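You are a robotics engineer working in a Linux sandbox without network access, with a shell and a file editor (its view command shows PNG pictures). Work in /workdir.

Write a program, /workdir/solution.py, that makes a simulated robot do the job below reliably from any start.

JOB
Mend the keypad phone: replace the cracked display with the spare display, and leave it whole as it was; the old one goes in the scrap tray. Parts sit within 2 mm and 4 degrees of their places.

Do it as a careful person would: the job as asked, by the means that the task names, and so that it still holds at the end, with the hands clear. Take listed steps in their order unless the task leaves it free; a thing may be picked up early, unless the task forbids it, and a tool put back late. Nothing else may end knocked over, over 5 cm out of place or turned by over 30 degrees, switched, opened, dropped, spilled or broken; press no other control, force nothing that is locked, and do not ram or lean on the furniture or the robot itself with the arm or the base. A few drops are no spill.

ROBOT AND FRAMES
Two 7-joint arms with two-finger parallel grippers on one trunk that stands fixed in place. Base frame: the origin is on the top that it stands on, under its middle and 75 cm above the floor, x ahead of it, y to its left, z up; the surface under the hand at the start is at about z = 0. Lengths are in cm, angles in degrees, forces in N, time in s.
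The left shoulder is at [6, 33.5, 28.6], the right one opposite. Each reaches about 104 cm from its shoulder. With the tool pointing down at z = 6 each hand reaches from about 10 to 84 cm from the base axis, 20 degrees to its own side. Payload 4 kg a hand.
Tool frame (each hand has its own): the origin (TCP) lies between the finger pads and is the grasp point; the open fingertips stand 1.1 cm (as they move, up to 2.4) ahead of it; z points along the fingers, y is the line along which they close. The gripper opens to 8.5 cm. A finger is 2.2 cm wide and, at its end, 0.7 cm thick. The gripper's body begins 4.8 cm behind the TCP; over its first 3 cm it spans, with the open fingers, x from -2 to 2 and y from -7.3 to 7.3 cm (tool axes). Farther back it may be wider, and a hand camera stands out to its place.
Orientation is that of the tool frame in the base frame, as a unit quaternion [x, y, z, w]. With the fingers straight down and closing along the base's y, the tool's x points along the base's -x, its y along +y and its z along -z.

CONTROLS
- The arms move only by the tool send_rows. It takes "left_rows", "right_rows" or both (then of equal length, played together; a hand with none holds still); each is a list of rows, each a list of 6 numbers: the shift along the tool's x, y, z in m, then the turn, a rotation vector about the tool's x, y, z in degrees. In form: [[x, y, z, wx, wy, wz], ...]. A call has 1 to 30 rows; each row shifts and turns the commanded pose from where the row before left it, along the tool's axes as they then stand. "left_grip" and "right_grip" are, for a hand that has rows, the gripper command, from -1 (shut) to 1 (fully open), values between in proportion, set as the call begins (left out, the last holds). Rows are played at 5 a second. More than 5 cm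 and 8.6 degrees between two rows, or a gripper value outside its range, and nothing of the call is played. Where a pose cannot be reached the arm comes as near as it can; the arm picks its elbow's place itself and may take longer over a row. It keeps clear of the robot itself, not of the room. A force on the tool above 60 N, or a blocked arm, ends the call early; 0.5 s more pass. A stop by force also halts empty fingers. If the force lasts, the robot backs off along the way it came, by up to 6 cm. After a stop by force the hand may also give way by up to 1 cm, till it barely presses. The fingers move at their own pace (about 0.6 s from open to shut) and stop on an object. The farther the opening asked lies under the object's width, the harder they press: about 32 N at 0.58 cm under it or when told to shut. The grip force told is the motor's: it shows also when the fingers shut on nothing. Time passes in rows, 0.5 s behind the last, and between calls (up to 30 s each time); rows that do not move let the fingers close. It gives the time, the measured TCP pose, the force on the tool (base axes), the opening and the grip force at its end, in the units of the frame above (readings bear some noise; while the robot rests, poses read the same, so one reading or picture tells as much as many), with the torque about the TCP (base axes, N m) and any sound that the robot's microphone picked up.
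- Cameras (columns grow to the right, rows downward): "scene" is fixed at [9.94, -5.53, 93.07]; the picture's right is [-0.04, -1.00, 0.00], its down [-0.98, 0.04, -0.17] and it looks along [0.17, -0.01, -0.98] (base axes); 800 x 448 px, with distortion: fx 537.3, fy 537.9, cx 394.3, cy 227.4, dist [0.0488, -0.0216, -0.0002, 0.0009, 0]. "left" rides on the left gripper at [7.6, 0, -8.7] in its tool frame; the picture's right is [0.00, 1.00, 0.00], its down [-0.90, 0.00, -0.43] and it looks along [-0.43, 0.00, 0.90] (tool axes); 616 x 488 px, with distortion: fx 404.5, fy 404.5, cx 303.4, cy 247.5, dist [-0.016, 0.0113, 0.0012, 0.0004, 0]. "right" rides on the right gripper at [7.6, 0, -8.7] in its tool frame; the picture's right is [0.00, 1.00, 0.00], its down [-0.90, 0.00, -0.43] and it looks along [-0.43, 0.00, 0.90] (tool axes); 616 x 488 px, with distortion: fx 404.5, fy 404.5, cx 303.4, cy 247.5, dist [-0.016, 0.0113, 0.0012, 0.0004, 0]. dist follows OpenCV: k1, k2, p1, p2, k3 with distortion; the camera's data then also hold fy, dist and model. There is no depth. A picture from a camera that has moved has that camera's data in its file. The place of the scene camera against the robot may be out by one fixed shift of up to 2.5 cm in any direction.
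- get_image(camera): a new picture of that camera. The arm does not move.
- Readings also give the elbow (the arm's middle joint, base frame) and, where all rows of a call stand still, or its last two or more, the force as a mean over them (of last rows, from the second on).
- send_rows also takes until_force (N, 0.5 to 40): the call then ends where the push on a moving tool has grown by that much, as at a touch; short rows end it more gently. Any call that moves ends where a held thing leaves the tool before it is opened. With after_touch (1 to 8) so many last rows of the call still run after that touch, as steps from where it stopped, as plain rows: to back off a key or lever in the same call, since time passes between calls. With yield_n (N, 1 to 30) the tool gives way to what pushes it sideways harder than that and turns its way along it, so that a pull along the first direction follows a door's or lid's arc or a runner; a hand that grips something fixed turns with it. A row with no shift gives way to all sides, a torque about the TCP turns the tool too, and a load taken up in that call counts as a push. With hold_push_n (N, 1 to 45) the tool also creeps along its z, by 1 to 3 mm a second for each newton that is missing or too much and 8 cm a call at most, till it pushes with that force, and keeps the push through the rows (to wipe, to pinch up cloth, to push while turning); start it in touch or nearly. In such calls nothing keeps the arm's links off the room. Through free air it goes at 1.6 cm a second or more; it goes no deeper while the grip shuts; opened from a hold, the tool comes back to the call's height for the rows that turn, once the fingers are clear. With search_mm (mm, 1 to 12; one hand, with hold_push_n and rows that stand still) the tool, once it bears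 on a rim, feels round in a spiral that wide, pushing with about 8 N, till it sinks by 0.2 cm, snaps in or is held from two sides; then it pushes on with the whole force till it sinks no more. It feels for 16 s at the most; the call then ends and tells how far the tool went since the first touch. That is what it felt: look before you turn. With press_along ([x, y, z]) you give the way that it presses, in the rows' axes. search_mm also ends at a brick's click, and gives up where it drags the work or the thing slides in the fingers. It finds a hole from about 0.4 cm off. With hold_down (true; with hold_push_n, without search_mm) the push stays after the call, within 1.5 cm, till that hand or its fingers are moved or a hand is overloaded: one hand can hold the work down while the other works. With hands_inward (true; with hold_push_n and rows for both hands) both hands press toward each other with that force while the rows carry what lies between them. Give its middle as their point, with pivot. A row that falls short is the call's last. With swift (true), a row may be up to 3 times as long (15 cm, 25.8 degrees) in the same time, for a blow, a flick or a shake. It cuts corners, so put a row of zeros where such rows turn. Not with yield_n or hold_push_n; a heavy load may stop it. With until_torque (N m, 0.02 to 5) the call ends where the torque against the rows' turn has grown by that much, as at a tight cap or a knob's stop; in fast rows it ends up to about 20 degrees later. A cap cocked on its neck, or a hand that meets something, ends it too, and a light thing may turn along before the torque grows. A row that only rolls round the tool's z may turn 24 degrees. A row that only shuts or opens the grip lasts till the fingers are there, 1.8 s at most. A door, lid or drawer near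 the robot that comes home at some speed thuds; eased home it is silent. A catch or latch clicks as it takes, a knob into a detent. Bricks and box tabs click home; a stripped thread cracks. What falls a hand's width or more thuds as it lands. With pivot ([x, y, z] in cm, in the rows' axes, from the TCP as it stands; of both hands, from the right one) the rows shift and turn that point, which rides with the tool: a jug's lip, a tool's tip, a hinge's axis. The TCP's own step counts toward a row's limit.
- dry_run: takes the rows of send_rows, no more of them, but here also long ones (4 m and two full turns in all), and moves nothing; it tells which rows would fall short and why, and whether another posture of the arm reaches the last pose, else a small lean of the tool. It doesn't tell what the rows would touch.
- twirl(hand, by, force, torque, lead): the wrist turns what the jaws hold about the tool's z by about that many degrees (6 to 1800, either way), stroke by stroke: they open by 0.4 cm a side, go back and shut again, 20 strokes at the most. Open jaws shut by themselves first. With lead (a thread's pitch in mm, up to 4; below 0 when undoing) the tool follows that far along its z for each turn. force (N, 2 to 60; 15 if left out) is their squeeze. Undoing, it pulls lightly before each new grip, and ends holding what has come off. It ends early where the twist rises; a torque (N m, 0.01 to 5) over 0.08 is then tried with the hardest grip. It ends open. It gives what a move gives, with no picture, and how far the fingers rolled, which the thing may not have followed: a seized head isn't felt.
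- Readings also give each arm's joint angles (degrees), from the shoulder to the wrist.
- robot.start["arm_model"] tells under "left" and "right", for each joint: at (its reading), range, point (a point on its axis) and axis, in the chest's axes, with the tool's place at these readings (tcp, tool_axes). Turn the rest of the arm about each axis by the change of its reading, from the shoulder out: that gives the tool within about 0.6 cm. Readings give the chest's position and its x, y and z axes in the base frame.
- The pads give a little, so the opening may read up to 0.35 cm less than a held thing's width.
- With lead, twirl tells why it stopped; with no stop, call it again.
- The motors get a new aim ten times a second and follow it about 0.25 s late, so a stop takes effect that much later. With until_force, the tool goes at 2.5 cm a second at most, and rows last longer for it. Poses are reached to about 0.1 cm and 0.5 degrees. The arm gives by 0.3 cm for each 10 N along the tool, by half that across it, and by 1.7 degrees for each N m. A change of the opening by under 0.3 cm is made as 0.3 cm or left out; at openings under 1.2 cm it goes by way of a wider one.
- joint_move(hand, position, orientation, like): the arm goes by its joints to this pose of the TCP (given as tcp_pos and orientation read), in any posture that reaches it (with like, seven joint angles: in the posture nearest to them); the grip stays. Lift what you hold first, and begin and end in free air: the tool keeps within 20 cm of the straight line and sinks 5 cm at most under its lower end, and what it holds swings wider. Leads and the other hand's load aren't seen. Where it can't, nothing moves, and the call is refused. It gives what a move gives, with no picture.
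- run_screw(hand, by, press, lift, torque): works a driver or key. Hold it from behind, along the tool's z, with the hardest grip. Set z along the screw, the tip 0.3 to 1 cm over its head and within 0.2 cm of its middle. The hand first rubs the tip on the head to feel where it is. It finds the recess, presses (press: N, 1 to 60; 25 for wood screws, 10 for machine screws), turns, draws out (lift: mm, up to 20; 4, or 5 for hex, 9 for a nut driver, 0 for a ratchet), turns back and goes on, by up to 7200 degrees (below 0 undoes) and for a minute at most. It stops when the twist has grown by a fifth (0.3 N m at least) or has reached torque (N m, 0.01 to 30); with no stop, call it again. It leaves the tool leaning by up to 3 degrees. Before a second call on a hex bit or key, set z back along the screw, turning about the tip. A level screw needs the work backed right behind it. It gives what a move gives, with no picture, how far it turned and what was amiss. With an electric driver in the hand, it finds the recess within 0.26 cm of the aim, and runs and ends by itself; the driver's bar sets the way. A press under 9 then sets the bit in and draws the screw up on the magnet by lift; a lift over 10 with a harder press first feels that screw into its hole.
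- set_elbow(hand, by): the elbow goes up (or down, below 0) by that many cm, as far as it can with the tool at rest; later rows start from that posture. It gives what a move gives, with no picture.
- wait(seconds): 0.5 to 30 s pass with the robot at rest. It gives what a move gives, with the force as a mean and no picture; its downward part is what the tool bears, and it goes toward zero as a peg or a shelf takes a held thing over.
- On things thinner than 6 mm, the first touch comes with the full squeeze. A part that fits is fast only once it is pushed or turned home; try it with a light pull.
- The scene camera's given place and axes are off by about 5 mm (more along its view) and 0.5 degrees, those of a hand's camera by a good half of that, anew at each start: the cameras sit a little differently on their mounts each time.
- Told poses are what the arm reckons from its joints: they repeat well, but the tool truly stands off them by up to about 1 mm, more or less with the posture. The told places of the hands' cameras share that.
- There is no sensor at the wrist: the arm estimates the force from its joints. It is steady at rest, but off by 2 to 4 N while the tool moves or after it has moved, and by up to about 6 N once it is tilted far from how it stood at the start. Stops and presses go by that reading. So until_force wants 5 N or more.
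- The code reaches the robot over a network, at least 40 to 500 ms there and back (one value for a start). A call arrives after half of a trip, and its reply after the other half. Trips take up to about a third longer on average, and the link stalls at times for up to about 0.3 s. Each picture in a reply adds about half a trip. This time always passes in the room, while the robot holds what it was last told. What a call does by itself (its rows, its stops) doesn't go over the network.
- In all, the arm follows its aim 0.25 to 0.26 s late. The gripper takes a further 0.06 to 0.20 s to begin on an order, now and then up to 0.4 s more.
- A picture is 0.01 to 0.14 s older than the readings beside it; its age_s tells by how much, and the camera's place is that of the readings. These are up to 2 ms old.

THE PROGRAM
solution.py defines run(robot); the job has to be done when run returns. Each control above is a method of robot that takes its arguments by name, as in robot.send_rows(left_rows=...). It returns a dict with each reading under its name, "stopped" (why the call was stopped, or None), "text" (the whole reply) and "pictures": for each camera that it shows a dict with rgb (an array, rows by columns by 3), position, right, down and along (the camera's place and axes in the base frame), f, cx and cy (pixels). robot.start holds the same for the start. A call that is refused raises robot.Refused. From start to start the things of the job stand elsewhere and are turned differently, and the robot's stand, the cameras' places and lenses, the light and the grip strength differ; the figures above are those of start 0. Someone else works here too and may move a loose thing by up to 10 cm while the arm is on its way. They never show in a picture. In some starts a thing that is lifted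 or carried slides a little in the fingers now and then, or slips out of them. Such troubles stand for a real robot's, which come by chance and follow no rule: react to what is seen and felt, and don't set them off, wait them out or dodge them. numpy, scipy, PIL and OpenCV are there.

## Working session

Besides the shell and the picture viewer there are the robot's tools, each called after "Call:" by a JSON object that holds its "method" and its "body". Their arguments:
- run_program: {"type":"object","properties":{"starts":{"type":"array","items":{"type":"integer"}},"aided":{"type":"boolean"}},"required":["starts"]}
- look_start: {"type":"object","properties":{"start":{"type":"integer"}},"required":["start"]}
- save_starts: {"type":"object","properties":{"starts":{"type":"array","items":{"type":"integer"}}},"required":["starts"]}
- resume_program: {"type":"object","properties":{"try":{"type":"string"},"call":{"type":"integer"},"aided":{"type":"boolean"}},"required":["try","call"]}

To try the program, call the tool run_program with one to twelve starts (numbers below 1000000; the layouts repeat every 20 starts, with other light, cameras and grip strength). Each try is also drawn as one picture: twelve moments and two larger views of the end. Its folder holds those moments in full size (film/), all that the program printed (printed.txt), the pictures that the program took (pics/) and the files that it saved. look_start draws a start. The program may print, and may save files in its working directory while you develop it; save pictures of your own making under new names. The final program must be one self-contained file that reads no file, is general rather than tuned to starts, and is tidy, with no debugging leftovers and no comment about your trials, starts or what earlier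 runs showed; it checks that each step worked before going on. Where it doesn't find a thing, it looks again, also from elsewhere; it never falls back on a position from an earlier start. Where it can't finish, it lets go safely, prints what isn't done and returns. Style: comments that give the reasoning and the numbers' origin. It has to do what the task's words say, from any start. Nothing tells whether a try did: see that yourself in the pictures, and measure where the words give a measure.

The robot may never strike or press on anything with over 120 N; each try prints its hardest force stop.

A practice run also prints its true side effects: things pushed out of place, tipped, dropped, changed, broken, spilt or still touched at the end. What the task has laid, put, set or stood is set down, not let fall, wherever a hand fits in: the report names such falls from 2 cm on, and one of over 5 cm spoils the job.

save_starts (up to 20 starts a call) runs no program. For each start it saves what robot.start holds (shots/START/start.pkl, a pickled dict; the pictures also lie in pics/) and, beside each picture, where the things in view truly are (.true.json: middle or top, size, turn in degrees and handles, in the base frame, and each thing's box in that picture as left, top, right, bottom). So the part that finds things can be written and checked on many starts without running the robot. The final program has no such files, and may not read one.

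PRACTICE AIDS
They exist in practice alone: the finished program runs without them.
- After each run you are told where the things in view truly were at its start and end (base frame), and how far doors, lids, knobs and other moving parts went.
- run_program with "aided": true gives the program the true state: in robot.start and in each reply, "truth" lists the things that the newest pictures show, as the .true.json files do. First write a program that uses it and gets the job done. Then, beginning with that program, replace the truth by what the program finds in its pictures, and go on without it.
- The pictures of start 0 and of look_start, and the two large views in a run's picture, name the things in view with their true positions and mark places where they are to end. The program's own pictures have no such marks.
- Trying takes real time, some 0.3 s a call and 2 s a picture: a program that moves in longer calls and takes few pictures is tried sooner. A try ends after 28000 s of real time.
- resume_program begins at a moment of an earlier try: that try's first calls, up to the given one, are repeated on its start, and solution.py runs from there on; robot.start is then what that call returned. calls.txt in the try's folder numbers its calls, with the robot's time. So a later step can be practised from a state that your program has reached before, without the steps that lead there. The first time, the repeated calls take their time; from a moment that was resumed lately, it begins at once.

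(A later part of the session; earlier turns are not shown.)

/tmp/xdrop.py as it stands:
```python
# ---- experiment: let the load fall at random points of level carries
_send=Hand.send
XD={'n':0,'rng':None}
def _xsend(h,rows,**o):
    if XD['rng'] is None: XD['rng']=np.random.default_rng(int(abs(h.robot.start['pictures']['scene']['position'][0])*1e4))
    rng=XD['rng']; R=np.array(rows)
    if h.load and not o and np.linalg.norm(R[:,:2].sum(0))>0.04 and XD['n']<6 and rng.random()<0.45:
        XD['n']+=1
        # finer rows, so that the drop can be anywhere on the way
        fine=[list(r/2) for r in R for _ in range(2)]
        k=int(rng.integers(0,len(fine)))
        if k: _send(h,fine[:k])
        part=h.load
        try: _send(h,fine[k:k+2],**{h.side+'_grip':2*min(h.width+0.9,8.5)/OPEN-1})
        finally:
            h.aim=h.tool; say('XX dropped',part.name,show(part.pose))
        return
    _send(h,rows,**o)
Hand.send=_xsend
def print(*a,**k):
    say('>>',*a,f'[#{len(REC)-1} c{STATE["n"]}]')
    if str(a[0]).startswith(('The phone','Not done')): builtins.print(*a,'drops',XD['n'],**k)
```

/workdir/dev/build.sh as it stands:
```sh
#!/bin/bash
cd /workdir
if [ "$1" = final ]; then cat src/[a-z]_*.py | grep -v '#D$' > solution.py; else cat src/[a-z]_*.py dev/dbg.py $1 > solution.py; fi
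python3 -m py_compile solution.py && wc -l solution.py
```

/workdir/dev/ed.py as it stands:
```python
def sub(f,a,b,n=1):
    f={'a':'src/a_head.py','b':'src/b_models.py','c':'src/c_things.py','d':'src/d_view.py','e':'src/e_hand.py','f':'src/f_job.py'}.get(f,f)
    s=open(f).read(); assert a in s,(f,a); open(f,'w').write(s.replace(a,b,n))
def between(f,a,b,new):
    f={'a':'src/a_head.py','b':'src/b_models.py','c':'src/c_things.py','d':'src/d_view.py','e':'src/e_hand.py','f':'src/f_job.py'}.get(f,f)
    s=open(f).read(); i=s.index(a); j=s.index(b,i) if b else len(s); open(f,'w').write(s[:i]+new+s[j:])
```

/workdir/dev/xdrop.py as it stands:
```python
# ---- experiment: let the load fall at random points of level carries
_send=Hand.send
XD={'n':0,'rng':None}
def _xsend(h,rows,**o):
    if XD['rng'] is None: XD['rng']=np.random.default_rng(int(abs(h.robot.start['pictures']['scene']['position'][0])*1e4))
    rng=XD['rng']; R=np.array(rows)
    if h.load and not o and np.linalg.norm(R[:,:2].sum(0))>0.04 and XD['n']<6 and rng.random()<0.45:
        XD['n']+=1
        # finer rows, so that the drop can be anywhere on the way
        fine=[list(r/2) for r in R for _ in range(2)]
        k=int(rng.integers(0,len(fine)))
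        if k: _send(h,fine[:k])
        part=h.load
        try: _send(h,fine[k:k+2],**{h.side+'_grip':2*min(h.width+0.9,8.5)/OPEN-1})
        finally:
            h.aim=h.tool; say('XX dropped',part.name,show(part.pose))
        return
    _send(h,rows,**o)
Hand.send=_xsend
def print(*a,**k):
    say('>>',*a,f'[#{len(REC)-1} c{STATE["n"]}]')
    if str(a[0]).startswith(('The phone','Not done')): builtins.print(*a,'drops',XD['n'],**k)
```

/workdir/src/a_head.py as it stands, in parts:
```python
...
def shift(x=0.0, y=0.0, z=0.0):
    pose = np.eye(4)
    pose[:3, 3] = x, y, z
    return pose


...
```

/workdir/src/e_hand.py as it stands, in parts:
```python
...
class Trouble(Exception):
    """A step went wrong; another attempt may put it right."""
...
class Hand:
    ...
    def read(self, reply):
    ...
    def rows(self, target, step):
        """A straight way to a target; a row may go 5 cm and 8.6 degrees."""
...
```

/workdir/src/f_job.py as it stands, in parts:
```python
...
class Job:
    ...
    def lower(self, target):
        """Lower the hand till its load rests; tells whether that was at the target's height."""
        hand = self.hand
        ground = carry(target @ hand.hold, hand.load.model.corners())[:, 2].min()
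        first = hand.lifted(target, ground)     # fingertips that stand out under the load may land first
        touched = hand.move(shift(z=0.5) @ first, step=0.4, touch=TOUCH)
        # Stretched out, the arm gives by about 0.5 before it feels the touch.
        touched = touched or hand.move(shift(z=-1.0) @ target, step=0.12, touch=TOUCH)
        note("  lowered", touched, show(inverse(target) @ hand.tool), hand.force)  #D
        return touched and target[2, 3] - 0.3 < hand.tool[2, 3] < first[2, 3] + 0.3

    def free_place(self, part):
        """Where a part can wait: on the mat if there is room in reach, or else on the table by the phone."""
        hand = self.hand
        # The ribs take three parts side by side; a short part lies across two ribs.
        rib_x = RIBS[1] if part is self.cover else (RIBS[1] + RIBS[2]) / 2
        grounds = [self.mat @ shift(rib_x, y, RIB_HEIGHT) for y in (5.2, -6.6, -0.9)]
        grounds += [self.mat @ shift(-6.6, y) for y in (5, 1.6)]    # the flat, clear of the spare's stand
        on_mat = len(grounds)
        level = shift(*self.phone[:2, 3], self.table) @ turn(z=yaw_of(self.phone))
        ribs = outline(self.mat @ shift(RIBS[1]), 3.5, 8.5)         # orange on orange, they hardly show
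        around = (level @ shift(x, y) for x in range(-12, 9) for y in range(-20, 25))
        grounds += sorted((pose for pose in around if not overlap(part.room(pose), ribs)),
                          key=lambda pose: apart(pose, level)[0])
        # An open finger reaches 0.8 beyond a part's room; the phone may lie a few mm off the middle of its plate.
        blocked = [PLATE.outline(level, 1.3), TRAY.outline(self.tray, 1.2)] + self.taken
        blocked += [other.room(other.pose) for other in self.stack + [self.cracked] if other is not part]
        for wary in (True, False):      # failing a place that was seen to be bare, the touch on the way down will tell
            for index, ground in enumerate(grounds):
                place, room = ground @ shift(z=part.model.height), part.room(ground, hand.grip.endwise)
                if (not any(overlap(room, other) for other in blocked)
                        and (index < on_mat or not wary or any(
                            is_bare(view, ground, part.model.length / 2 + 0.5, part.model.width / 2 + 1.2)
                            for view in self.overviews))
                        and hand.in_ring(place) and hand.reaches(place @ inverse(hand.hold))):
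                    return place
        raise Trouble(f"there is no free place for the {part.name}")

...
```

```bash
cd /workdir; grep -v "flat?\|^STEP\|      mv\|    #" runs/070_start24/log.txt | cut -c1-150 | sed -n 3,30p
```

```text
  CHANGE HANDS
  calibrate [-0.188  0.311  0.179 -0.192  0.003  0.088] 0.86
  calibrate [-0.189  0.314  0.178 -0.189  0.003  0.105] 0.8
  located bezel [  30.646    4.684    2.089   -8.758   40.91  -154.379] TRUE [30.0, 4.5, 1.2] 21 t29
  CHANGE HANDS
  POSTURE 105.0 [ 27.94  -52.02   38.     61.72  168.966   0.   ]
  located bezel [30.365  4.435  1.434 28.352  5.28  20.549] TRUE [30.0, 4.5, 1.2] 21 t29
  at grip 0 0 -0.1 [ 0.054 -0.027 -0.318  0.407  0.074 -0.149] False [ 2.6 -1.6  4.2]
>> take off the bezel: a finger landed on something beside the bezel [#18 c49]
  located bezel [30.355  4.44   1.435 28.315  5.187 20.62 ] TRUE [30.0, 4.5, 1.2] 21 t29
  at grip 1 0 -0.1 [-0.029 -0.043 -0.596 -0.107  0.089 -0.212] True [ 1.1 -0.7  2.5]
>> take off the bezel: a finger landed on something beside the bezel [#19 c56]
  located bezel [30.362  4.445  1.445 28.377  5.227 20.56 ] TRUE [30.0, 4.5, 1.2] 21 t29
  NUDGED [ 1.139 -2.978] False False
  located bezel [30.954  2.422  1.284 18.726  4.038 18.36 ] TRUE [30.7, 2.4, 1.0] 19 t20
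  at grip 3 0 0.12 [ 0.019  0.095  0.097  0.158  0.2   -0.053] False [ 1.1 -1.5  0.3]
  gripped 0.49 39.0 [ 1.  -1.4  0.4]
  hold [-0.024  0.08  -0.018  0.198 -0.715 -0.242] 0.49  TRUE [30.7, 2.4, 4.2] 18 t19
  hold [-0.119  0.177 -0.166  1.192 -1.169 -0.523] 0.49  TRUE [33.5, -14.1, 3.5] 0 t1
  lowered True [-0.041 -0.017  0.039 -0.045  0.025 -0.125] [ 1.  -0.2  1.6]
  located bezel [ 33.984 -14.177   0.472  -0.051  -0.563   0.51 ] TRUE [33.6, -14.1, 0.2] 1 t0
>> The phone is whole again with the spare display, and the cracked one is in the scrap tray. [#27 c92]
```

```bash
cd /workdir; dev/build.sh final; cp solution.py dev/final_071.py; dev/build.sh dev/xdrop.py
```

```text
1333 solution.py
1427 solution.py
```

Call:
{"method": "run_program", "body": {"starts": [42,44,45,48,49,51,53,54,57,59], "aided": true}}

```text
start 42: the program ran to its end; ended at 473 s after 310 calls; force stops 0; side effects: none; picture: runs/071_start42/film.png
truly, at the start (base frame, cm): spare display middle [33.1, 9.1, 1.3], turned -69.0 degrees; keypad middle [26.2, -5.0, 2.3], turned -90.0 degrees; display bezel middle [31.3, -5.0, 2.2], turned -90.0 degrees; phone cover middle [28.8, -5.0, 2.2], turned -90.0 degrees; cracked display middle [31.5, -5.0, 2.2], turned -90.0 degrees; scrap top [23.1, -17.0, 0.4], turned -87.0 degrees; leaflet middle [60.5, -11.3, 13.3], turned -91.0 degrees; parts mat middle [36.6, 15.3, 0.6], turned -69.0 degrees; scrap tray middle [23.1, -17.0, 1.1], turned -87.0 degrees; keypad phone middle [28.8, -5.0, 1.5], turned -90.0 degrees
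truly, at the end (base frame, cm): spare display middle [31.5, -5.0, 2.2], turned -90.0 degrees; keypad middle [26.2, -5.1, 2.4], turned -90.0 degrees; display bezel middle [31.2, -5.0, 2.2], turned -90.0 degrees; phone cover middle [28.8, -5.0, 2.2], turned -90.0 degrees; cracked display middle [24.9, -14.1, 0.6], turned -87.0 degrees; scrap top [23.1, -17.0, 0.4], turned -87.0 degrees; parts mat middle [36.6, 15.3, 0.6], turned -69.0 degrees; keypad phone middle [28.8, -5.0, 1.5], turned -90.0 degrees; scrap tray middle [23.1, -17.0, 1.1], turned -87.0 degrees; leaflet middle [60.5, -11.3, 13.3], turned -91.0 degrees
The phone is whole again with the spare display, and the cracked one is in the scrap tray. drops 6

start 44: the program ran to its end; ended at 423 s after 273 calls; force stops 0; side effects: none; picture: runs/071_start44/film.png
truly, at the start (base frame, cm): spare display middle [19.0, 9.1, 1.3], turned -90.0 degrees; keypad middle [26.2, -5.0, 2.3], turned -90.0 degrees; display bezel middle [31.3, -5.0, 2.2], turned -90.0 degrees; phone cover middle [28.8, -5.0, 2.2], turned -90.0 degrees; cracked display middle [31.5, -5.0, 2.2], turned -90.0 degrees; scrap top [21.2, -19.0, 0.4], turned -103.0 degrees; leaflet middle [57.6, 1.8, 13.3], turned -90.0 degrees; parts mat middle [24.5, 13.6, 0.6], turned -90.0 degrees; keypad phone middle [28.8, -5.0, 1.5], turned -90.0 degrees
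truly, at the end (base frame, cm): spare display middle [31.5, -5.0, 2.2], turned -90.0 degrees; keypad middle [26.3, -5.0, 2.3], turned -90.0 degrees; display bezel middle [31.3, -5.0, 2.2], turned -90.0 degrees; phone cover middle [28.8, -5.0, 2.2], turned -90.0 degrees; cracked display middle [21.4, -19.0, 0.6], turned -127.0 degrees; scrap top [21.2, -19.0, 0.4], turned -103.0 degrees; parts mat middle [24.5, 13.6, 0.6], turned -90.0 degrees; keypad phone middle [28.8, -5.0, 1.5], turned -90.0 degrees; leaflet middle [57.6, 1.8, 13.3], turned -90.0 degrees; scrap tray middle [21.2, -19.0, 1.1], turned -103.0 degrees
The phone is whole again with the spare display, and the cracked one is in the scrap tray. drops 4

start 45: the program ran to its end; ended at 355 s after 297 calls; force stops 0; side effects: none; picture: runs/071_start45/film.png
truly, at the start (base frame, cm): spare display middle [20.8, 6.7, 1.3], turned -73.0 degrees; keypad middle [26.2, -5.0, 2.3], turned -90.0 degrees; display bezel middle [31.3, -5.0, 2.2], turned -90.0 degrees; phone cover middle [28.8, -5.0, 2.2], turned -90.0 degrees; cracked display middle [31.5, -5.0, 2.2], turned -90.0 degrees; scrap top [36.4, -19.7, 0.4], turned -91.0 degrees; scrap tray middle [36.4, -19.7, 1.1], turned -91.0 degrees; leaflet middle [55.9, -7.6, 13.3], turned -88.0 degrees; keypad phone middle [28.8, -5.0, 1.5], turned -90.0 degrees; parts mat middle [24.8, 12.6, 0.6], turned -73.0 degrees
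truly, at the end (base frame, cm): spare display middle [31.5, -5.0, 2.2], turned -90.0 degrees; keypad middle [26.3, -5.0, 2.3], turned -90.0 degrees; display bezel middle [31.3, -5.0, 2.2], turned -90.0 degrees; phone cover middle [28.8, -5.0, 2.2], turned -90.0 degrees; cracked display middle [35.5, -18.4, 0.6], turned -112.0 degrees; scrap top [36.4, -19.7, 0.4], turned -91.0 degrees; parts mat middle [24.7, 12.7, 0.6], turned -73.0 degrees; keypad phone middle [28.8, -5.0, 1.5], turned -90.0 degrees; leaflet middle [55.9, -7.6, 13.3], turned -88.0 degrees; scrap tray middle [36.4, -19.7, 1.1], turned -91.0 degrees
The phone is whole again with the spare display, and the cracked one is in the scrap tray. drops 6

start 48: the program ran to its end; ended at 305 s after 208 calls; force stops 0; side effects: none; picture: runs/071_start48/film.png
truly, at the start (base frame, cm): spare display middle [11.8, 9.7, 1.3], turned -101.0 degrees; keypad middle [21.2, -5.0, 2.3], turned -90.0 degrees; display bezel middle [26.3, -5.0, 2.2], turned -90.0 degrees; phone cover middle [23.8, -5.0, 2.2], turned -90.0 degrees; cracked display middle [26.5, -5.0, 2.2], turned -90.0 degrees; scrap top [28.4, -26.2, 0.4], turned -70.0 degrees; leaflet middle [52.8, 0.1, 13.3], turned -90.0 degrees; scrap tray middle [28.4, -26.2, 1.1], turned -70.0 degrees; parts mat middle [18.1, 13.1, 0.6], turned -101.0 degrees
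truly, at the end (base frame, cm): spare display middle [26.5, -5.0, 2.2], turned -90.0 degrees; keypad middle [21.2, -5.0, 2.3], turned -90.0 degrees; display bezel middle [26.2, -5.0, 2.2], turned -90.0 degrees; phone cover middle [23.8, -5.0, 2.2], turned -90.0 degrees; cracked display middle [28.4, -26.3, 0.6], turned -124.0 degrees; scrap top [28.5, -26.2, 0.4], turned -70.0 degrees; parts mat middle [18.1, 13.1, 0.6], turned -101.0 degrees; keypad phone middle [23.8, -5.0, 1.5], turned -90.0 degrees; leaflet middle [52.8, 0.1, 13.3], turned -90.0 degrees
The phone is whole again with the spare display, and the cracked one is in the scrap tray. drops 1

start 49: the program ran to its end; ended at 476 s after 317 calls; force stops 0; side effects: none; picture: runs/071_start49/film.png
truly, at the start (base frame, cm): spare display middle [19.7, 5.2, 1.3], turned -86.0 degrees; keypad middle [26.2, -5.0, 2.3], turned -90.0 degrees; display bezel middle [31.3, -5.0, 2.2], turned -90.0 degrees; phone cover middle [28.8, -5.0, 2.2], turned -90.0 degrees; cracked display middle [31.5, -5.0, 2.2], turned -90.0 degrees; scrap top [22.9, -24.6, 0.4], turned -97.0 degrees; leaflet middle [55.3, -13.6, 13.3], turned -93.0 degrees; scrap tray middle [22.9, -24.6, 1.1], turned -97.0 degrees; keypad phone middle [28.8, -5.0, 1.5], turned -90.0 degrees; parts mat middle [24.9, 10.0, 0.6], turned -86.0 degrees
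truly, at the end (base frame, cm): spare display middle [31.5, -5.0, 2.2], turned -90.0 degrees; keypad middle [26.3, -5.0, 2.3], turned -90.0 degrees; display bezel middle [31.3, -5.0, 2.2], turned -90.0 degrees; phone cover middle [28.8, -5.0, 2.2], turned -90.0 degrees; cracked display middle [23.0, -24.7, 0.6], turned -127.0 degrees; scrap top [22.9, -24.7, 0.4], turned -97.0 degrees; parts mat middle [24.9, 10.1, 0.6], turned -86.0 degrees; keypad phone middle [28.8, -5.0, 1.5], turned -90.0 degrees; leaflet middle [55.3, -13.6, 13.3], turned -93.0 degrees; scrap tray middle [22.9, -24.7, 1.1], turned -97.0 degrees
The phone is whole again with the spare display, and the cracked one is in the scrap tray. drops 4

start 51: the program ran to its end; ended at 173 s after 158 calls; force stops 0; side effects: none; picture: runs/071_start51/film.png
truly, at the start (base frame, cm): spare display middle [17.6, 5.0, 1.3], turned -103.0 degrees; keypad middle [21.2, -10.0, 2.3], turned -90.0 degrees; display bezel middle [26.3, -10.0, 2.2], turned -90.0 degrees; phone cover middle [23.8, -10.0, 2.2], turned -90.0 degrees; cracked display middle [26.5, -10.0, 2.2], turned -90.0 degrees; scrap top [27.2, -23.9, 0.4], turned -115.0 degrees; leaflet middle [51.9, -1.1, 13.3], turned -91.0 degrees; parts mat middle [23.9, 8.2, 0.6], turned -103.0 degrees; keypad phone middle [23.8, -10.0, 1.5], turned -90.0 degrees; scrap tray middle [27.2, -23.9, 1.1], turned -115.0 degrees
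truly, at the end (base frame, cm): spare display middle [17.6, 5.1, 1.3], turned -103.0 degrees; keypad middle [21.2, -10.0, 2.4], turned -90.0 degrees; display bezel middle [26.3, -10.0, 2.2], turned -90.0 degrees; phone cover middle [28.3, 12.6, 1.4], turned -103.0 degrees; cracked display middle [26.5, -10.0, 2.2], turned -90.0 degrees; scrap top [27.2, -23.9, 0.4], turned -115.0 degrees; parts mat middle [23.9, 8.2, 0.6], turned -103.0 degrees; leaflet middle [51.9, -1.1, 13.3], turned -91.0 degrees; keypad phone middle [23.8, -10.0, 1.5], turned -90.0 degrees; shield can middle [39.5, 42.2, 1.2], turned -90.0 degrees; scrap tray middle [27.2, -23.9, 1.1], turned -115.0 degrees
Not done: gave up trying to take off the cover. drops 1

start 53: the program ran to its end; ended at 230 s after 192 calls; force stops 0; side effects: none; picture: runs/071_start53/film.png
truly, at the start (base frame, cm): spare display middle [15.1, 6.7, 1.3], turned -70.0 degrees; keypad middle [21.2, -5.0, 2.3], turned -90.0 degrees; display bezel middle [26.3, -5.0, 2.2], turned -90.0 degrees; phone cover middle [23.8, -5.0, 2.2], turned -90.0 degrees; cracked display middle [26.5, -5.0, 2.2], turned -90.0 degrees; scrap top [13.5, -17.5, 0.4], turned -80.0 degrees; leaflet middle [52.7, -0.7, 13.3], turned -92.0 degrees; keypad phone middle [23.8, -5.0, 1.5], turned -90.0 degrees; parts mat middle [18.7, 12.7, 0.6], turned -70.0 degrees
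truly, at the end (base frame, cm): spare display middle [26.5, -4.9, 2.2], turned -90.0 degrees; keypad middle [21.3, -5.0, 2.3], turned -89.0 degrees; display bezel middle [26.3, -5.0, 2.2], turned -89.0 degrees; phone cover middle [23.8, -5.0, 2.2], turned -89.0 degrees; cracked display middle [13.5, -17.5, 0.6], turned -131.0 degrees; scrap top [13.5, -17.6, 0.4], turned -80.0 degrees; parts mat middle [18.7, 12.7, 0.6], turned -70.0 degrees; keypad phone middle [23.8, -5.0, 1.5], turned -90.0 degrees; leaflet middle [52.7, -0.7, 13.3], turned -92.0 degrees; scrap tray middle [13.5, -17.6, 1.1], turned -80.0 degrees
The phone is whole again with the spare display, and the cracked one is in the scrap tray. drops 0

start 54: the program ran to its end; ended at 361 s after 261 calls; force stops 0; side effects: none; picture: runs/071_start54/film.png
truly, at the start (base frame, cm): spare display middle [22.2, 7.4, 1.3], turned -97.0 degrees; keypad middle [26.2, -5.0, 2.3], turned -90.0 degrees; display bezel middle [31.3, -5.0, 2.2], turned -90.0 degrees; phone cover middle [28.8, -5.0, 2.2], turned -90.0 degrees; cracked display middle [31.5, -5.0, 2.2], turned -90.0 degrees; scrap top [21.9, -22.9, 0.4], turned -100.0 degrees; leaflet middle [56.2, -8.4, 13.3], turned -91.0 degrees; parts mat middle [28.2, 11.2, 0.6], turned -97.0 degrees; keypad phone middle [28.8, -5.0, 1.5], turned -90.0 degrees; scrap tray middle [21.9, -22.9, 1.1], turned -100.0 degrees; shield can middle [44.5, 47.2, 1.2], turned -90.0 degrees
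truly, at the end (base frame, cm): spare display middle [31.5, -5.0, 2.2], turned -90.0 degrees; keypad middle [26.2, -5.0, 2.3], turned -90.0 degrees; display bezel middle [31.3, -5.0, 2.2], turned -90.0 degrees; phone cover middle [28.8, -5.0, 2.2], turned -90.0 degrees; cracked display middle [22.1, -22.9, 0.6], turned -127.0 degrees; scrap top [21.9, -22.9, 0.4], turned -100.0 degrees; parts mat middle [28.2, 11.2, 0.6], turned -97.0 degrees; keypad phone middle [28.8, -5.0, 1.5], turned -90.0 degrees; leaflet middle [56.2, -8.4, 13.3], turned -91.0 degrees; scrap tray middle [21.9, -22.9, 1.1], turned -100.0 degrees
The phone is whole again with the spare display, and the cracked one is in the scrap tray. drops 2

start 57: the program ran to its end; ended at 316 s after 253 calls; force stops 0; side effects: none; picture: runs/071_start57/film.png
truly, at the start (base frame, cm): spare display middle [27.2, 11.0, 1.3], turned -106.0 degrees; keypad middle [26.2, -5.0, 2.3], turned -90.0 degrees; display bezel middle [31.3, -5.0, 2.2], turned -90.0 degrees; phone cover middle [28.8, -5.0, 2.2], turned -90.0 degrees; cracked display middle [31.5, -5.0, 2.2], turned -90.0 degrees; scrap top [23.2, -27.5, 0.4], turned -69.0 degrees; leaflet middle [58.1, -10.1, 13.3], turned -87.0 degrees; scrap tray middle [23.2, -27.5, 1.1], turned -69.0 degrees; parts mat middle [33.7, 13.9, 0.6], turned -106.0 degrees
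truly, at the end (base frame, cm): spare display middle [31.6, -5.0, 2.2], turned -90.0 degrees; keypad middle [26.3, -5.1, 2.4], turned -90.0 degrees; display bezel middle [31.3, -5.0, 2.2], turned -90.0 degrees; phone cover middle [28.8, -5.0, 2.2], turned -90.0 degrees; cracked display middle [23.4, -27.5, 0.6], turned -127.0 degrees; scrap top [23.2, -27.5, 0.4], turned -69.0 degrees; parts mat middle [33.7, 13.9, 0.6], turned -106.0 degrees; keypad phone middle [28.8, -5.0, 1.5], turned -90.0 degrees; leaflet middle [58.1, -10.1, 13.3], turned -87.0 degrees; scrap tray middle [23.2, -27.5, 1.1], turned -69.0 degrees
The phone is whole again with the spare display, and the cracked one is in the scrap tray. drops 4

start 59: the program ran to its end; ended at 266 s after 204 calls; force stops 0; side effects: none; picture: runs/071_start59/film.png
truly, at the start (base frame, cm): spare display middle [19.6, 8.9, 1.3], turned -123.0 degrees; keypad middle [26.2, -10.0, 2.3], turned -90.0 degrees; display bezel middle [31.3, -10.0, 2.2], turned -90.0 degrees; phone cover middle [28.8, -10.0, 2.2], turned -90.0 degrees; cracked display middle [31.5, -10.0, 2.2], turned -90.0 degrees; scrap top [32.0, -31.3, 0.4], turned -126.0 degrees; leaflet middle [56.4, -1.6, 13.3], turned -90.0 degrees; scrap tray middle [32.0, -31.3, 1.1], turned -126.0 degrees; parts mat middle [26.6, 9.6, 0.6], turned -123.0 degrees
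truly, at the end (base frame, cm): spare display middle [31.5, -10.0, 2.2], turned -90.0 degrees; keypad middle [26.3, -10.0, 2.3], turned -90.0 degrees; display bezel middle [31.3, -10.0, 2.2], turned -90.0 degrees; phone cover middle [28.8, -10.0, 2.2], turned -90.0 degrees; cracked display middle [32.2, -31.5, 0.6], turned -124.0 degrees; scrap top [32.0, -31.3, 0.4], turned -126.0 degrees; parts mat middle [26.6, 9.6, 0.6], turned -123.0 degrees; keypad phone middle [28.8, -10.0, 1.5], turned -90.0 degrees; leaflet middle [56.4, -1.6, 13.3], turned -90.0 degrees; scrap tray middle [32.0, -31.3, 1.1], turned -126.0 degrees; shield can middle [44.5, 42.2, 1.2], turned -90.0 degrees
The phone is whole again with the spare display, and the cracked one is in the scrap tray. drops 0
```

```bash
cd /workdir; awk '/XX dropped/{f=1} f' runs/071_start51/log.txt | grep -v "^STEP\|flat?\|    #" | cut -c1-170 | head -44; grep ">>" runs/071_start51/log.txt | cut -c1-110 | tail -14
```

```text
XX dropped cover [26.083  1.231  4.139 -0.282 -0.206 -6.251]
>> take off the cover: the cover slipped out of the fingers [#12 c38]
      mv [ 0.009 -0.    -4.263 -0.    -0.     0.   ] err [-0.026 -0.057  0.043 -0.121 -0.108  0.121] [-0.9 -0.5 -1.6] 
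      mv [-1.833  0.229 -0.378  0.034 -0.08  -6.224] err [-0.027 -0.051  0.055 -0.115  0.     0.344] [-1.5 -0.9 -0.7] 
      mv [ 2.575 -3.609  4.161  0.034 -0.002  4.925] err [ 0.002  0.026 -0.065 -0.219  0.239  0.016] [-1.9  0.1 -0.1] 
  located cover [25.444 -2.411  1.249 11.43  -1.001 -5.143] TRUE [25.4, -2.3, 0.9] -5 t12
      mv [ -0.018  -0.531   2.455 -11.394  -0.569   0.119] err [-0.025  0.093 -0.064 -0.274  0.08   0.148] [-1.8 -0.7  0.8] 
      mv [ 0.007 -0.029  1.039  0.082 -0.024 -0.044] err [-0.023  0.045 -0.849  0.41   0.038  0.256] [-1.2 -0.3  2.5] STOP
  at grip 0 0 0.0 [-0.023  0.045 -0.849  0.41   0.038  0.256] True [-1.2 -0.3  2.5]
>> take off the cover: a finger landed on something beside the cover [#14 c45]
      mv [-0.023  0.628 -3.215  0.    -0.     0.   ] err [-0.053 -0.022 -0.018 -0.006 -0.103 -0.125] [-1.5 -1.6  0.6] 
      mv [ 0.027  0.289  0.754 11.052  0.461 -0.268] err [ 0.028 -0.072  0.085 -0.343  0.015 -0.067] [-1.   0.3 -0.6] 
  located cover [25.464 -2.413  1.249 11.362 -0.973 -5.163] TRUE [25.4, -2.3, 0.9] -5 t12
      mv [ 0.02  -0.049 -0.555 -0.24   0.011 -0.047] err [ 0.032  0.027  0.104 -0.     0.    -0.   ] [-0.7 -0.5 -0.5] 
      mv [  1.861  -2.455  -0.288 -11.046  -0.487   0.133] err [-0.01  -0.041  0.08  -0.115  0.207 -0.32 ] [ 0.3 -0.4 -0.3] 
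      mv [ 0.035 -0.846  3.205  0.035 -0.062  0.096] err [ 0.017  0.009  0.024 -0.365 -0.398  0.081] [-2.1  0.8  2.6] 
      mv [-0.003 -0.005  1.013  0.109  0.119 -0.024] err [ 0.02  -0.056 -1.03   0.086 -0.533  0.066] [-1.   1.   2.3] STOP
  at grip 1 0 0.0 [ 0.02  -0.056 -1.03   0.086 -0.533  0.066] True [-1.   1.   2.3]
>> take off the cover: a finger landed on something beside the cover [#15 c52]
      mv [-0.056  0.656 -3.279  0.    -0.     0.   ] err [-0.05   0.01  -0.024 -0.321  0.471  0.049] [-0.5 -0.2  0.7] 
      mv [-1.912  2.675  0.84  11.401  0.845 -0.165] err [ 0.047  0.029 -0.005 -0.448  0.249 -0.204] [-1.5  0.1  0.4] 
  located cover [25.428 -2.403  1.181 11.162 -0.999 -5.182] TRUE [25.4, -2.3, 0.9] -5 t12
      mv [  0.042  -0.496   3.023 -11.057  -0.578   0.118] err [ 0.024  0.006  0.045 -0.074  0.438 -0.086] [-1.1 -0.3 -1.2] 
      mv [-0.009 -0.002  1.007  0.022 -0.131  0.026] err [ 0.015  0.149 -0.661  0.035  0.319 -0.098] [-1.2  2.7 -1.3] STOP
  at grip 0 0 0.0 [ 0.015  0.149 -0.661  0.035  0.319 -0.098] True [-1.2  2.7 -1.3]
>> take off the cover: a finger landed on something beside the cover [#16 c57]
      mv [-0.012  0.68  -3.446  0.    -0.     0.   ] err [-0.053 -0.101 -0.19   0.239 -0.009 -0.006] [-0.7 -1.1 -1. ] 
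      mv [ 0.022  0.239  0.907 10.917  0.198  0.086] err [ 0.014 -0.038  0.035 -0.343  0.015 -0.106] [-1.  -0.7 -0.6] 
  located cover [25.46  -2.454  1.274 11.232 -1.096 -5.055] TRUE [25.4, -2.3, 0.9] -5 t12
      mv [ 0.01  -0.026 -0.531 -0.24   0.011 -0.074] err [-0.033 -0.028  0.065 -0.114  0.005 -0.   ] [-0.7 -0.6 -0.9] 
      mv [  5.348  -0.348  -0.195  -8.065  -9.033 -89.68 ] err [-0.01   0.054  0.062 -0.204 -0.364  0.163] [-1.5  1.1  0.7] 
      mv [ 0.76   0.02   2.732  0.061  0.109 -0.049] err [ 0.002  0.035  0.064  0.141 -0.063  0.212] [-2.2 -1.4  1.7] 
      mv [-0.    -0.01   1.001 -0.042  0.019 -0.064] err [-0.056  0.057  0.034  0.303 -0.07   0.196] [-1.4 -1.4  1.3] 
  at grip 3 0 0.0 [-0.056  0.057  0.034  0.303 -0.07   0.196] False [-1.4 -1.4  1.3]
  gripped 0.83 36.9 [-1.3 -1.5  1.3]
      mv [-0.196 -0.012 -0.981 -0.     0.    -0.   ] err [ 0.015  0.025 -0.007  0.026 -0.037 -0.092] [-1.5 -0.7 -0.1] 
      mv [-0.451 -0.011 -2.313  0.018 -0.026 -0.064] err [-0.075  0.057  0.008  0.     0.     0.   ] [-1.3 -0.8  0.2] 
  hold [ 0.012  0.008  0.26   0.568 -1.634 -0.155] 0.83  TRUE [25.4, -2.3, 4.5] -5 t12
      mv [-15.789  -1.537   3.71   -1.633  11.811   7.729] err [-0.004  0.022 -0.072  0.238  0.077  0.113] [-1.8  0.  -1. ] 
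  hold [ 0.    -0.003  0.287  0.493 -1.649 -0.069] 0.83  TRUE [28.2, 12.5, 3.8] -13 t0
      mv [-0.016 -0.019  0.047 -0.087 -0.099  0.051] err [ 0.053  0.031  0.053  0.075  0.012 -0.136] [-2.3 -0.3 -0.9] 
      mv [-0.032 -0.062  1.84  -0.022 -0.004  0.041] err [-0.008  0.077  0.007  0.236 -0.006 -0.135] [-1.2 -0.5 -0.9] 
      mv [-0.01  -0.065  1.497 -0.071  0.002  0.041] err [-0.048  0.035 -0.325  0.236 -0.006 -0.135] [-0.2 -1.1  0.5] STOP
  lowered True [-0.057  0.006  0.675  0.236 -0.006 -0.135] [-0.2 -1.1  0.5]
>> take off the cover: a finger landed on something beside the cover [#15 c52]
>> take off the cover: a finger landed on something beside the cover [#16 c57]
>> take off the cover: the place for the cover was not as expected [#19 c74]
>> take off the cover: there is no free place for the cover [#19 c84]
>> take off the cover: there is no free place for the cover [#19 c94]
>> take off the cover: there is no free place for the cover [#19 c104]
>> take off the cover: there is no free place for the cover [#19 c114]
>> take off the cover: there is no free place for the cover [#19 c124]
>> take off the cover: there is no free place for the cover [#19 c134]
>> take off the cover: there is no free place for the cover [#19 c144]
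>> at the end: there is no free place for the cover [#19 c154]
>> Not done: gave up trying to take off the cover. [#19 c158]
>> Not in the phone: spare display, cover [#19 c158]
>> The cracked display is not in the scrap tray. [#19 c158]
```

```bash
cd /workdir; cat > /tmp/x.py <<'E'
def run(robot):
    import builtins
    P=builtins.print
    s=robot.start
    P({k:s[k] for k in ('left_tcp_pos','left_joint angles','left_elbow')})
    s['pictures']=robot.get_image(camera='left')['pictures']
    h=Hand(robot,'left',[])
    for d in ((-1.4,-6,0),(-2.6,-11.5,0),(0,0,2),(-8,-3,-1),(0,-15,-1)):
        P(d,robot.dry_run(left_rows=h.rows(shift(*d)@h.tool,4.0))['text'][:260])
E
dev/build.sh /tmp/x.py; sed -n 72,86p runs/071_start51/calls.txt | tr '\n' ';'
```

```text
1414 solution.py
72 130.3 s send_rows;73 132.1 s send_rows;74 135.3 s send_rows;75 135.8 s dry_run;76 136.6 s dry_run;77 137.0 s dry_run;78 137.3 s dry_run;79 137.6 s dry_run;80 138.0 s dry_run;81 138.2 s dry_run;82 138.6 s dry_run;83 138.8 s dry_run;84 139.1 s dry_run;85 139.6 s dry_run;86 140.4 s dry_run;
```

Call:
{"method": "resume_program", "body": {"try": "071_start51", "call": 74, "aided": true}}

```text
start 51: the program ran to its end; ended at 137 s after 6 calls; force stops 0; side effects: kp cover is still touched; picture: runs/072_start51/film.png
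truly, at the start (base frame, cm): spare display middle [17.6, 5.0, 1.3], turned -103.0 degrees; keypad middle [21.2, -10.0, 2.3], turned -90.0 degrees; display bezel middle [26.3, -10.0, 2.2], turned -90.0 degrees; phone cover middle [23.8, -10.0, 2.2], turned -90.0 degrees; cracked display middle [26.5, -10.0, 2.2], turned -90.0 degrees; scrap top [27.2, -23.9, 0.4], turned -115.0 degrees; leaflet middle [51.9, -1.1, 13.3], turned -91.0 degrees; parts mat middle [23.9, 8.2, 0.6], turned -103.0 degrees; keypad phone middle [23.8, -10.0, 1.5], turned -90.0 degrees; scrap tray middle [27.2, -23.9, 1.1], turned -115.0 degrees
truly, at the end (base frame, cm): spare display middle [17.6, 5.1, 1.3], turned -103.0 degrees; keypad middle [21.2, -10.0, 2.4], turned -90.0 degrees; display bezel middle [26.3, -10.0, 2.2], turned -90.0 degrees; phone cover middle [28.1, 12.6, 2.3], turned -103.0 degrees; cracked display middle [26.5, -10.0, 2.2], turned -90.0 degrees; scrap top [27.2, -23.9, 0.4], turned -115.0 degrees; parts mat middle [23.9, 8.2, 0.6], turned -103.0 degrees; keypad phone middle [23.8, -10.0, 1.5], turned -90.0 degrees; leaflet middle [51.9, -1.1, 13.3], turned -91.0 degrees; short cover plate middle [21.1, 46.2, 1.2], turned -90.0 degrees; shield can middle [39.5, 42.2, 1.2], turned -90.0 degrees; parts mat middle [30.3, 48.0, 0.6], turned -90.0 degrees; card reader middle [39.5, 47.6, 1.2], turned -90.0 degrees; scrap tray middle [27.2, -23.9, 1.1], turned -115.0 degrees
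{'left_tcp_pos': [22.99, 13.77, 2.79], 'left_joint angles': [43.9, 30.7, -3.7, 140.7, 3.8, 9.5, 51.8], 'left_elbow': [21.79, 18.48, 64.8]}
(-1.4, -6, 0) every row is in reach
(-2.6, -11.5, 0) every row is in reach
(0, 0, 2) every row is in reach
(-8, -3, -1) every row is in reach
(0, -15, -1) every row is in reach
```

```bash
cd /workdir; python3 - <<'E'
exec(open('/workdir/dev/ed.py').read())
sub('f','''tells whether that was at the target's height."""''','''tells whether that was down at the target."""''')
sub('f','''return touched and target[2, 3] - 0.3 < hand.tool[2, 3] < first[2, 3] + 0.3''','''return touched and hand.tool[2, 3] < first[2, 3] + 0.3''')
sub('f','''        raise Trouble(f"there is no free place for the {part.name}")''','''        self.taken.clear()      # they may be free by now
        raise Trouble(f"there is no free place for the {part.name}")''')
E
cp dev/xres.py /tmp/x.py; cat >> /tmp/x.py <<'E'

XS={'phone':(23.8,-10),'mat':(23.9,8.2,-13),'tray':(27.2,-23.9,-25),'cover':('astray',(26,1.2,4,-6)),
'spare display':('stowed',(17.6,5,1.5,-13)),'step':1}
E
dev/build.sh /tmp/x.py
```

```text
1434 solution.py
```

Call:
{"method": "resume_program", "body": {"try": "071_start51", "call": 39, "aided": true}}

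```text
start 51: the program ran to its end; ended at 324 s after 176 calls; force stops 0; side effects: none; picture: runs/073_start51/film.png
truly, at the start (base frame, cm): spare display middle [17.6, 5.0, 1.3], turned -103.0 degrees; keypad middle [21.2, -10.0, 2.3], turned -90.0 degrees; display bezel middle [26.3, -10.0, 2.2], turned -90.0 degrees; phone cover middle [23.8, -10.0, 2.2], turned -90.0 degrees; cracked display middle [26.5, -10.0, 2.2], turned -90.0 degrees; scrap top [27.2, -23.9, 0.4], turned -115.0 degrees; leaflet middle [51.9, -1.1, 13.3], turned -91.0 degrees; parts mat middle [23.9, 8.2, 0.6], turned -103.0 degrees; keypad phone middle [23.8, -10.0, 1.5], turned -90.0 degrees; scrap tray middle [27.2, -23.9, 1.1], turned -115.0 degrees
truly, at the end (base frame, cm): spare display middle [26.5, -10.1, 2.2], turned -90.0 degrees; keypad middle [21.3, -10.0, 2.4], turned -90.0 degrees; display bezel middle [26.3, -10.0, 2.2], turned -90.0 degrees; phone cover middle [23.8, -10.0, 2.2], turned -90.0 degrees; cracked display middle [27.1, -24.3, 0.6], turned -124.0 degrees; scrap top [27.2, -23.9, 0.4], turned -115.0 degrees; parts mat middle [23.9, 8.0, 0.6], turned -103.0 degrees; leaflet middle [51.9, -1.1, 13.3], turned -91.0 degrees; keypad phone middle [23.8, -10.0, 1.5], turned -90.0 degrees; shield can middle [39.5, 42.2, 1.2], turned -90.0 degrees; scrap tray middle [27.2, -23.9, 1.1], turned -115.0 degrees
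The phone is whole again with the spare display, and the cracked one is in the scrap tray.
```

```bash
cd /workdir; dev/build.sh final; cp solution.py dev/final_074.py; sed -i 's/rng.random()<0.45/rng.random()<0.55/' dev/xdrop.py; dev/build.sh dev/xdrop.py
```

```text
1334 solution.py
1428 solution.py
```

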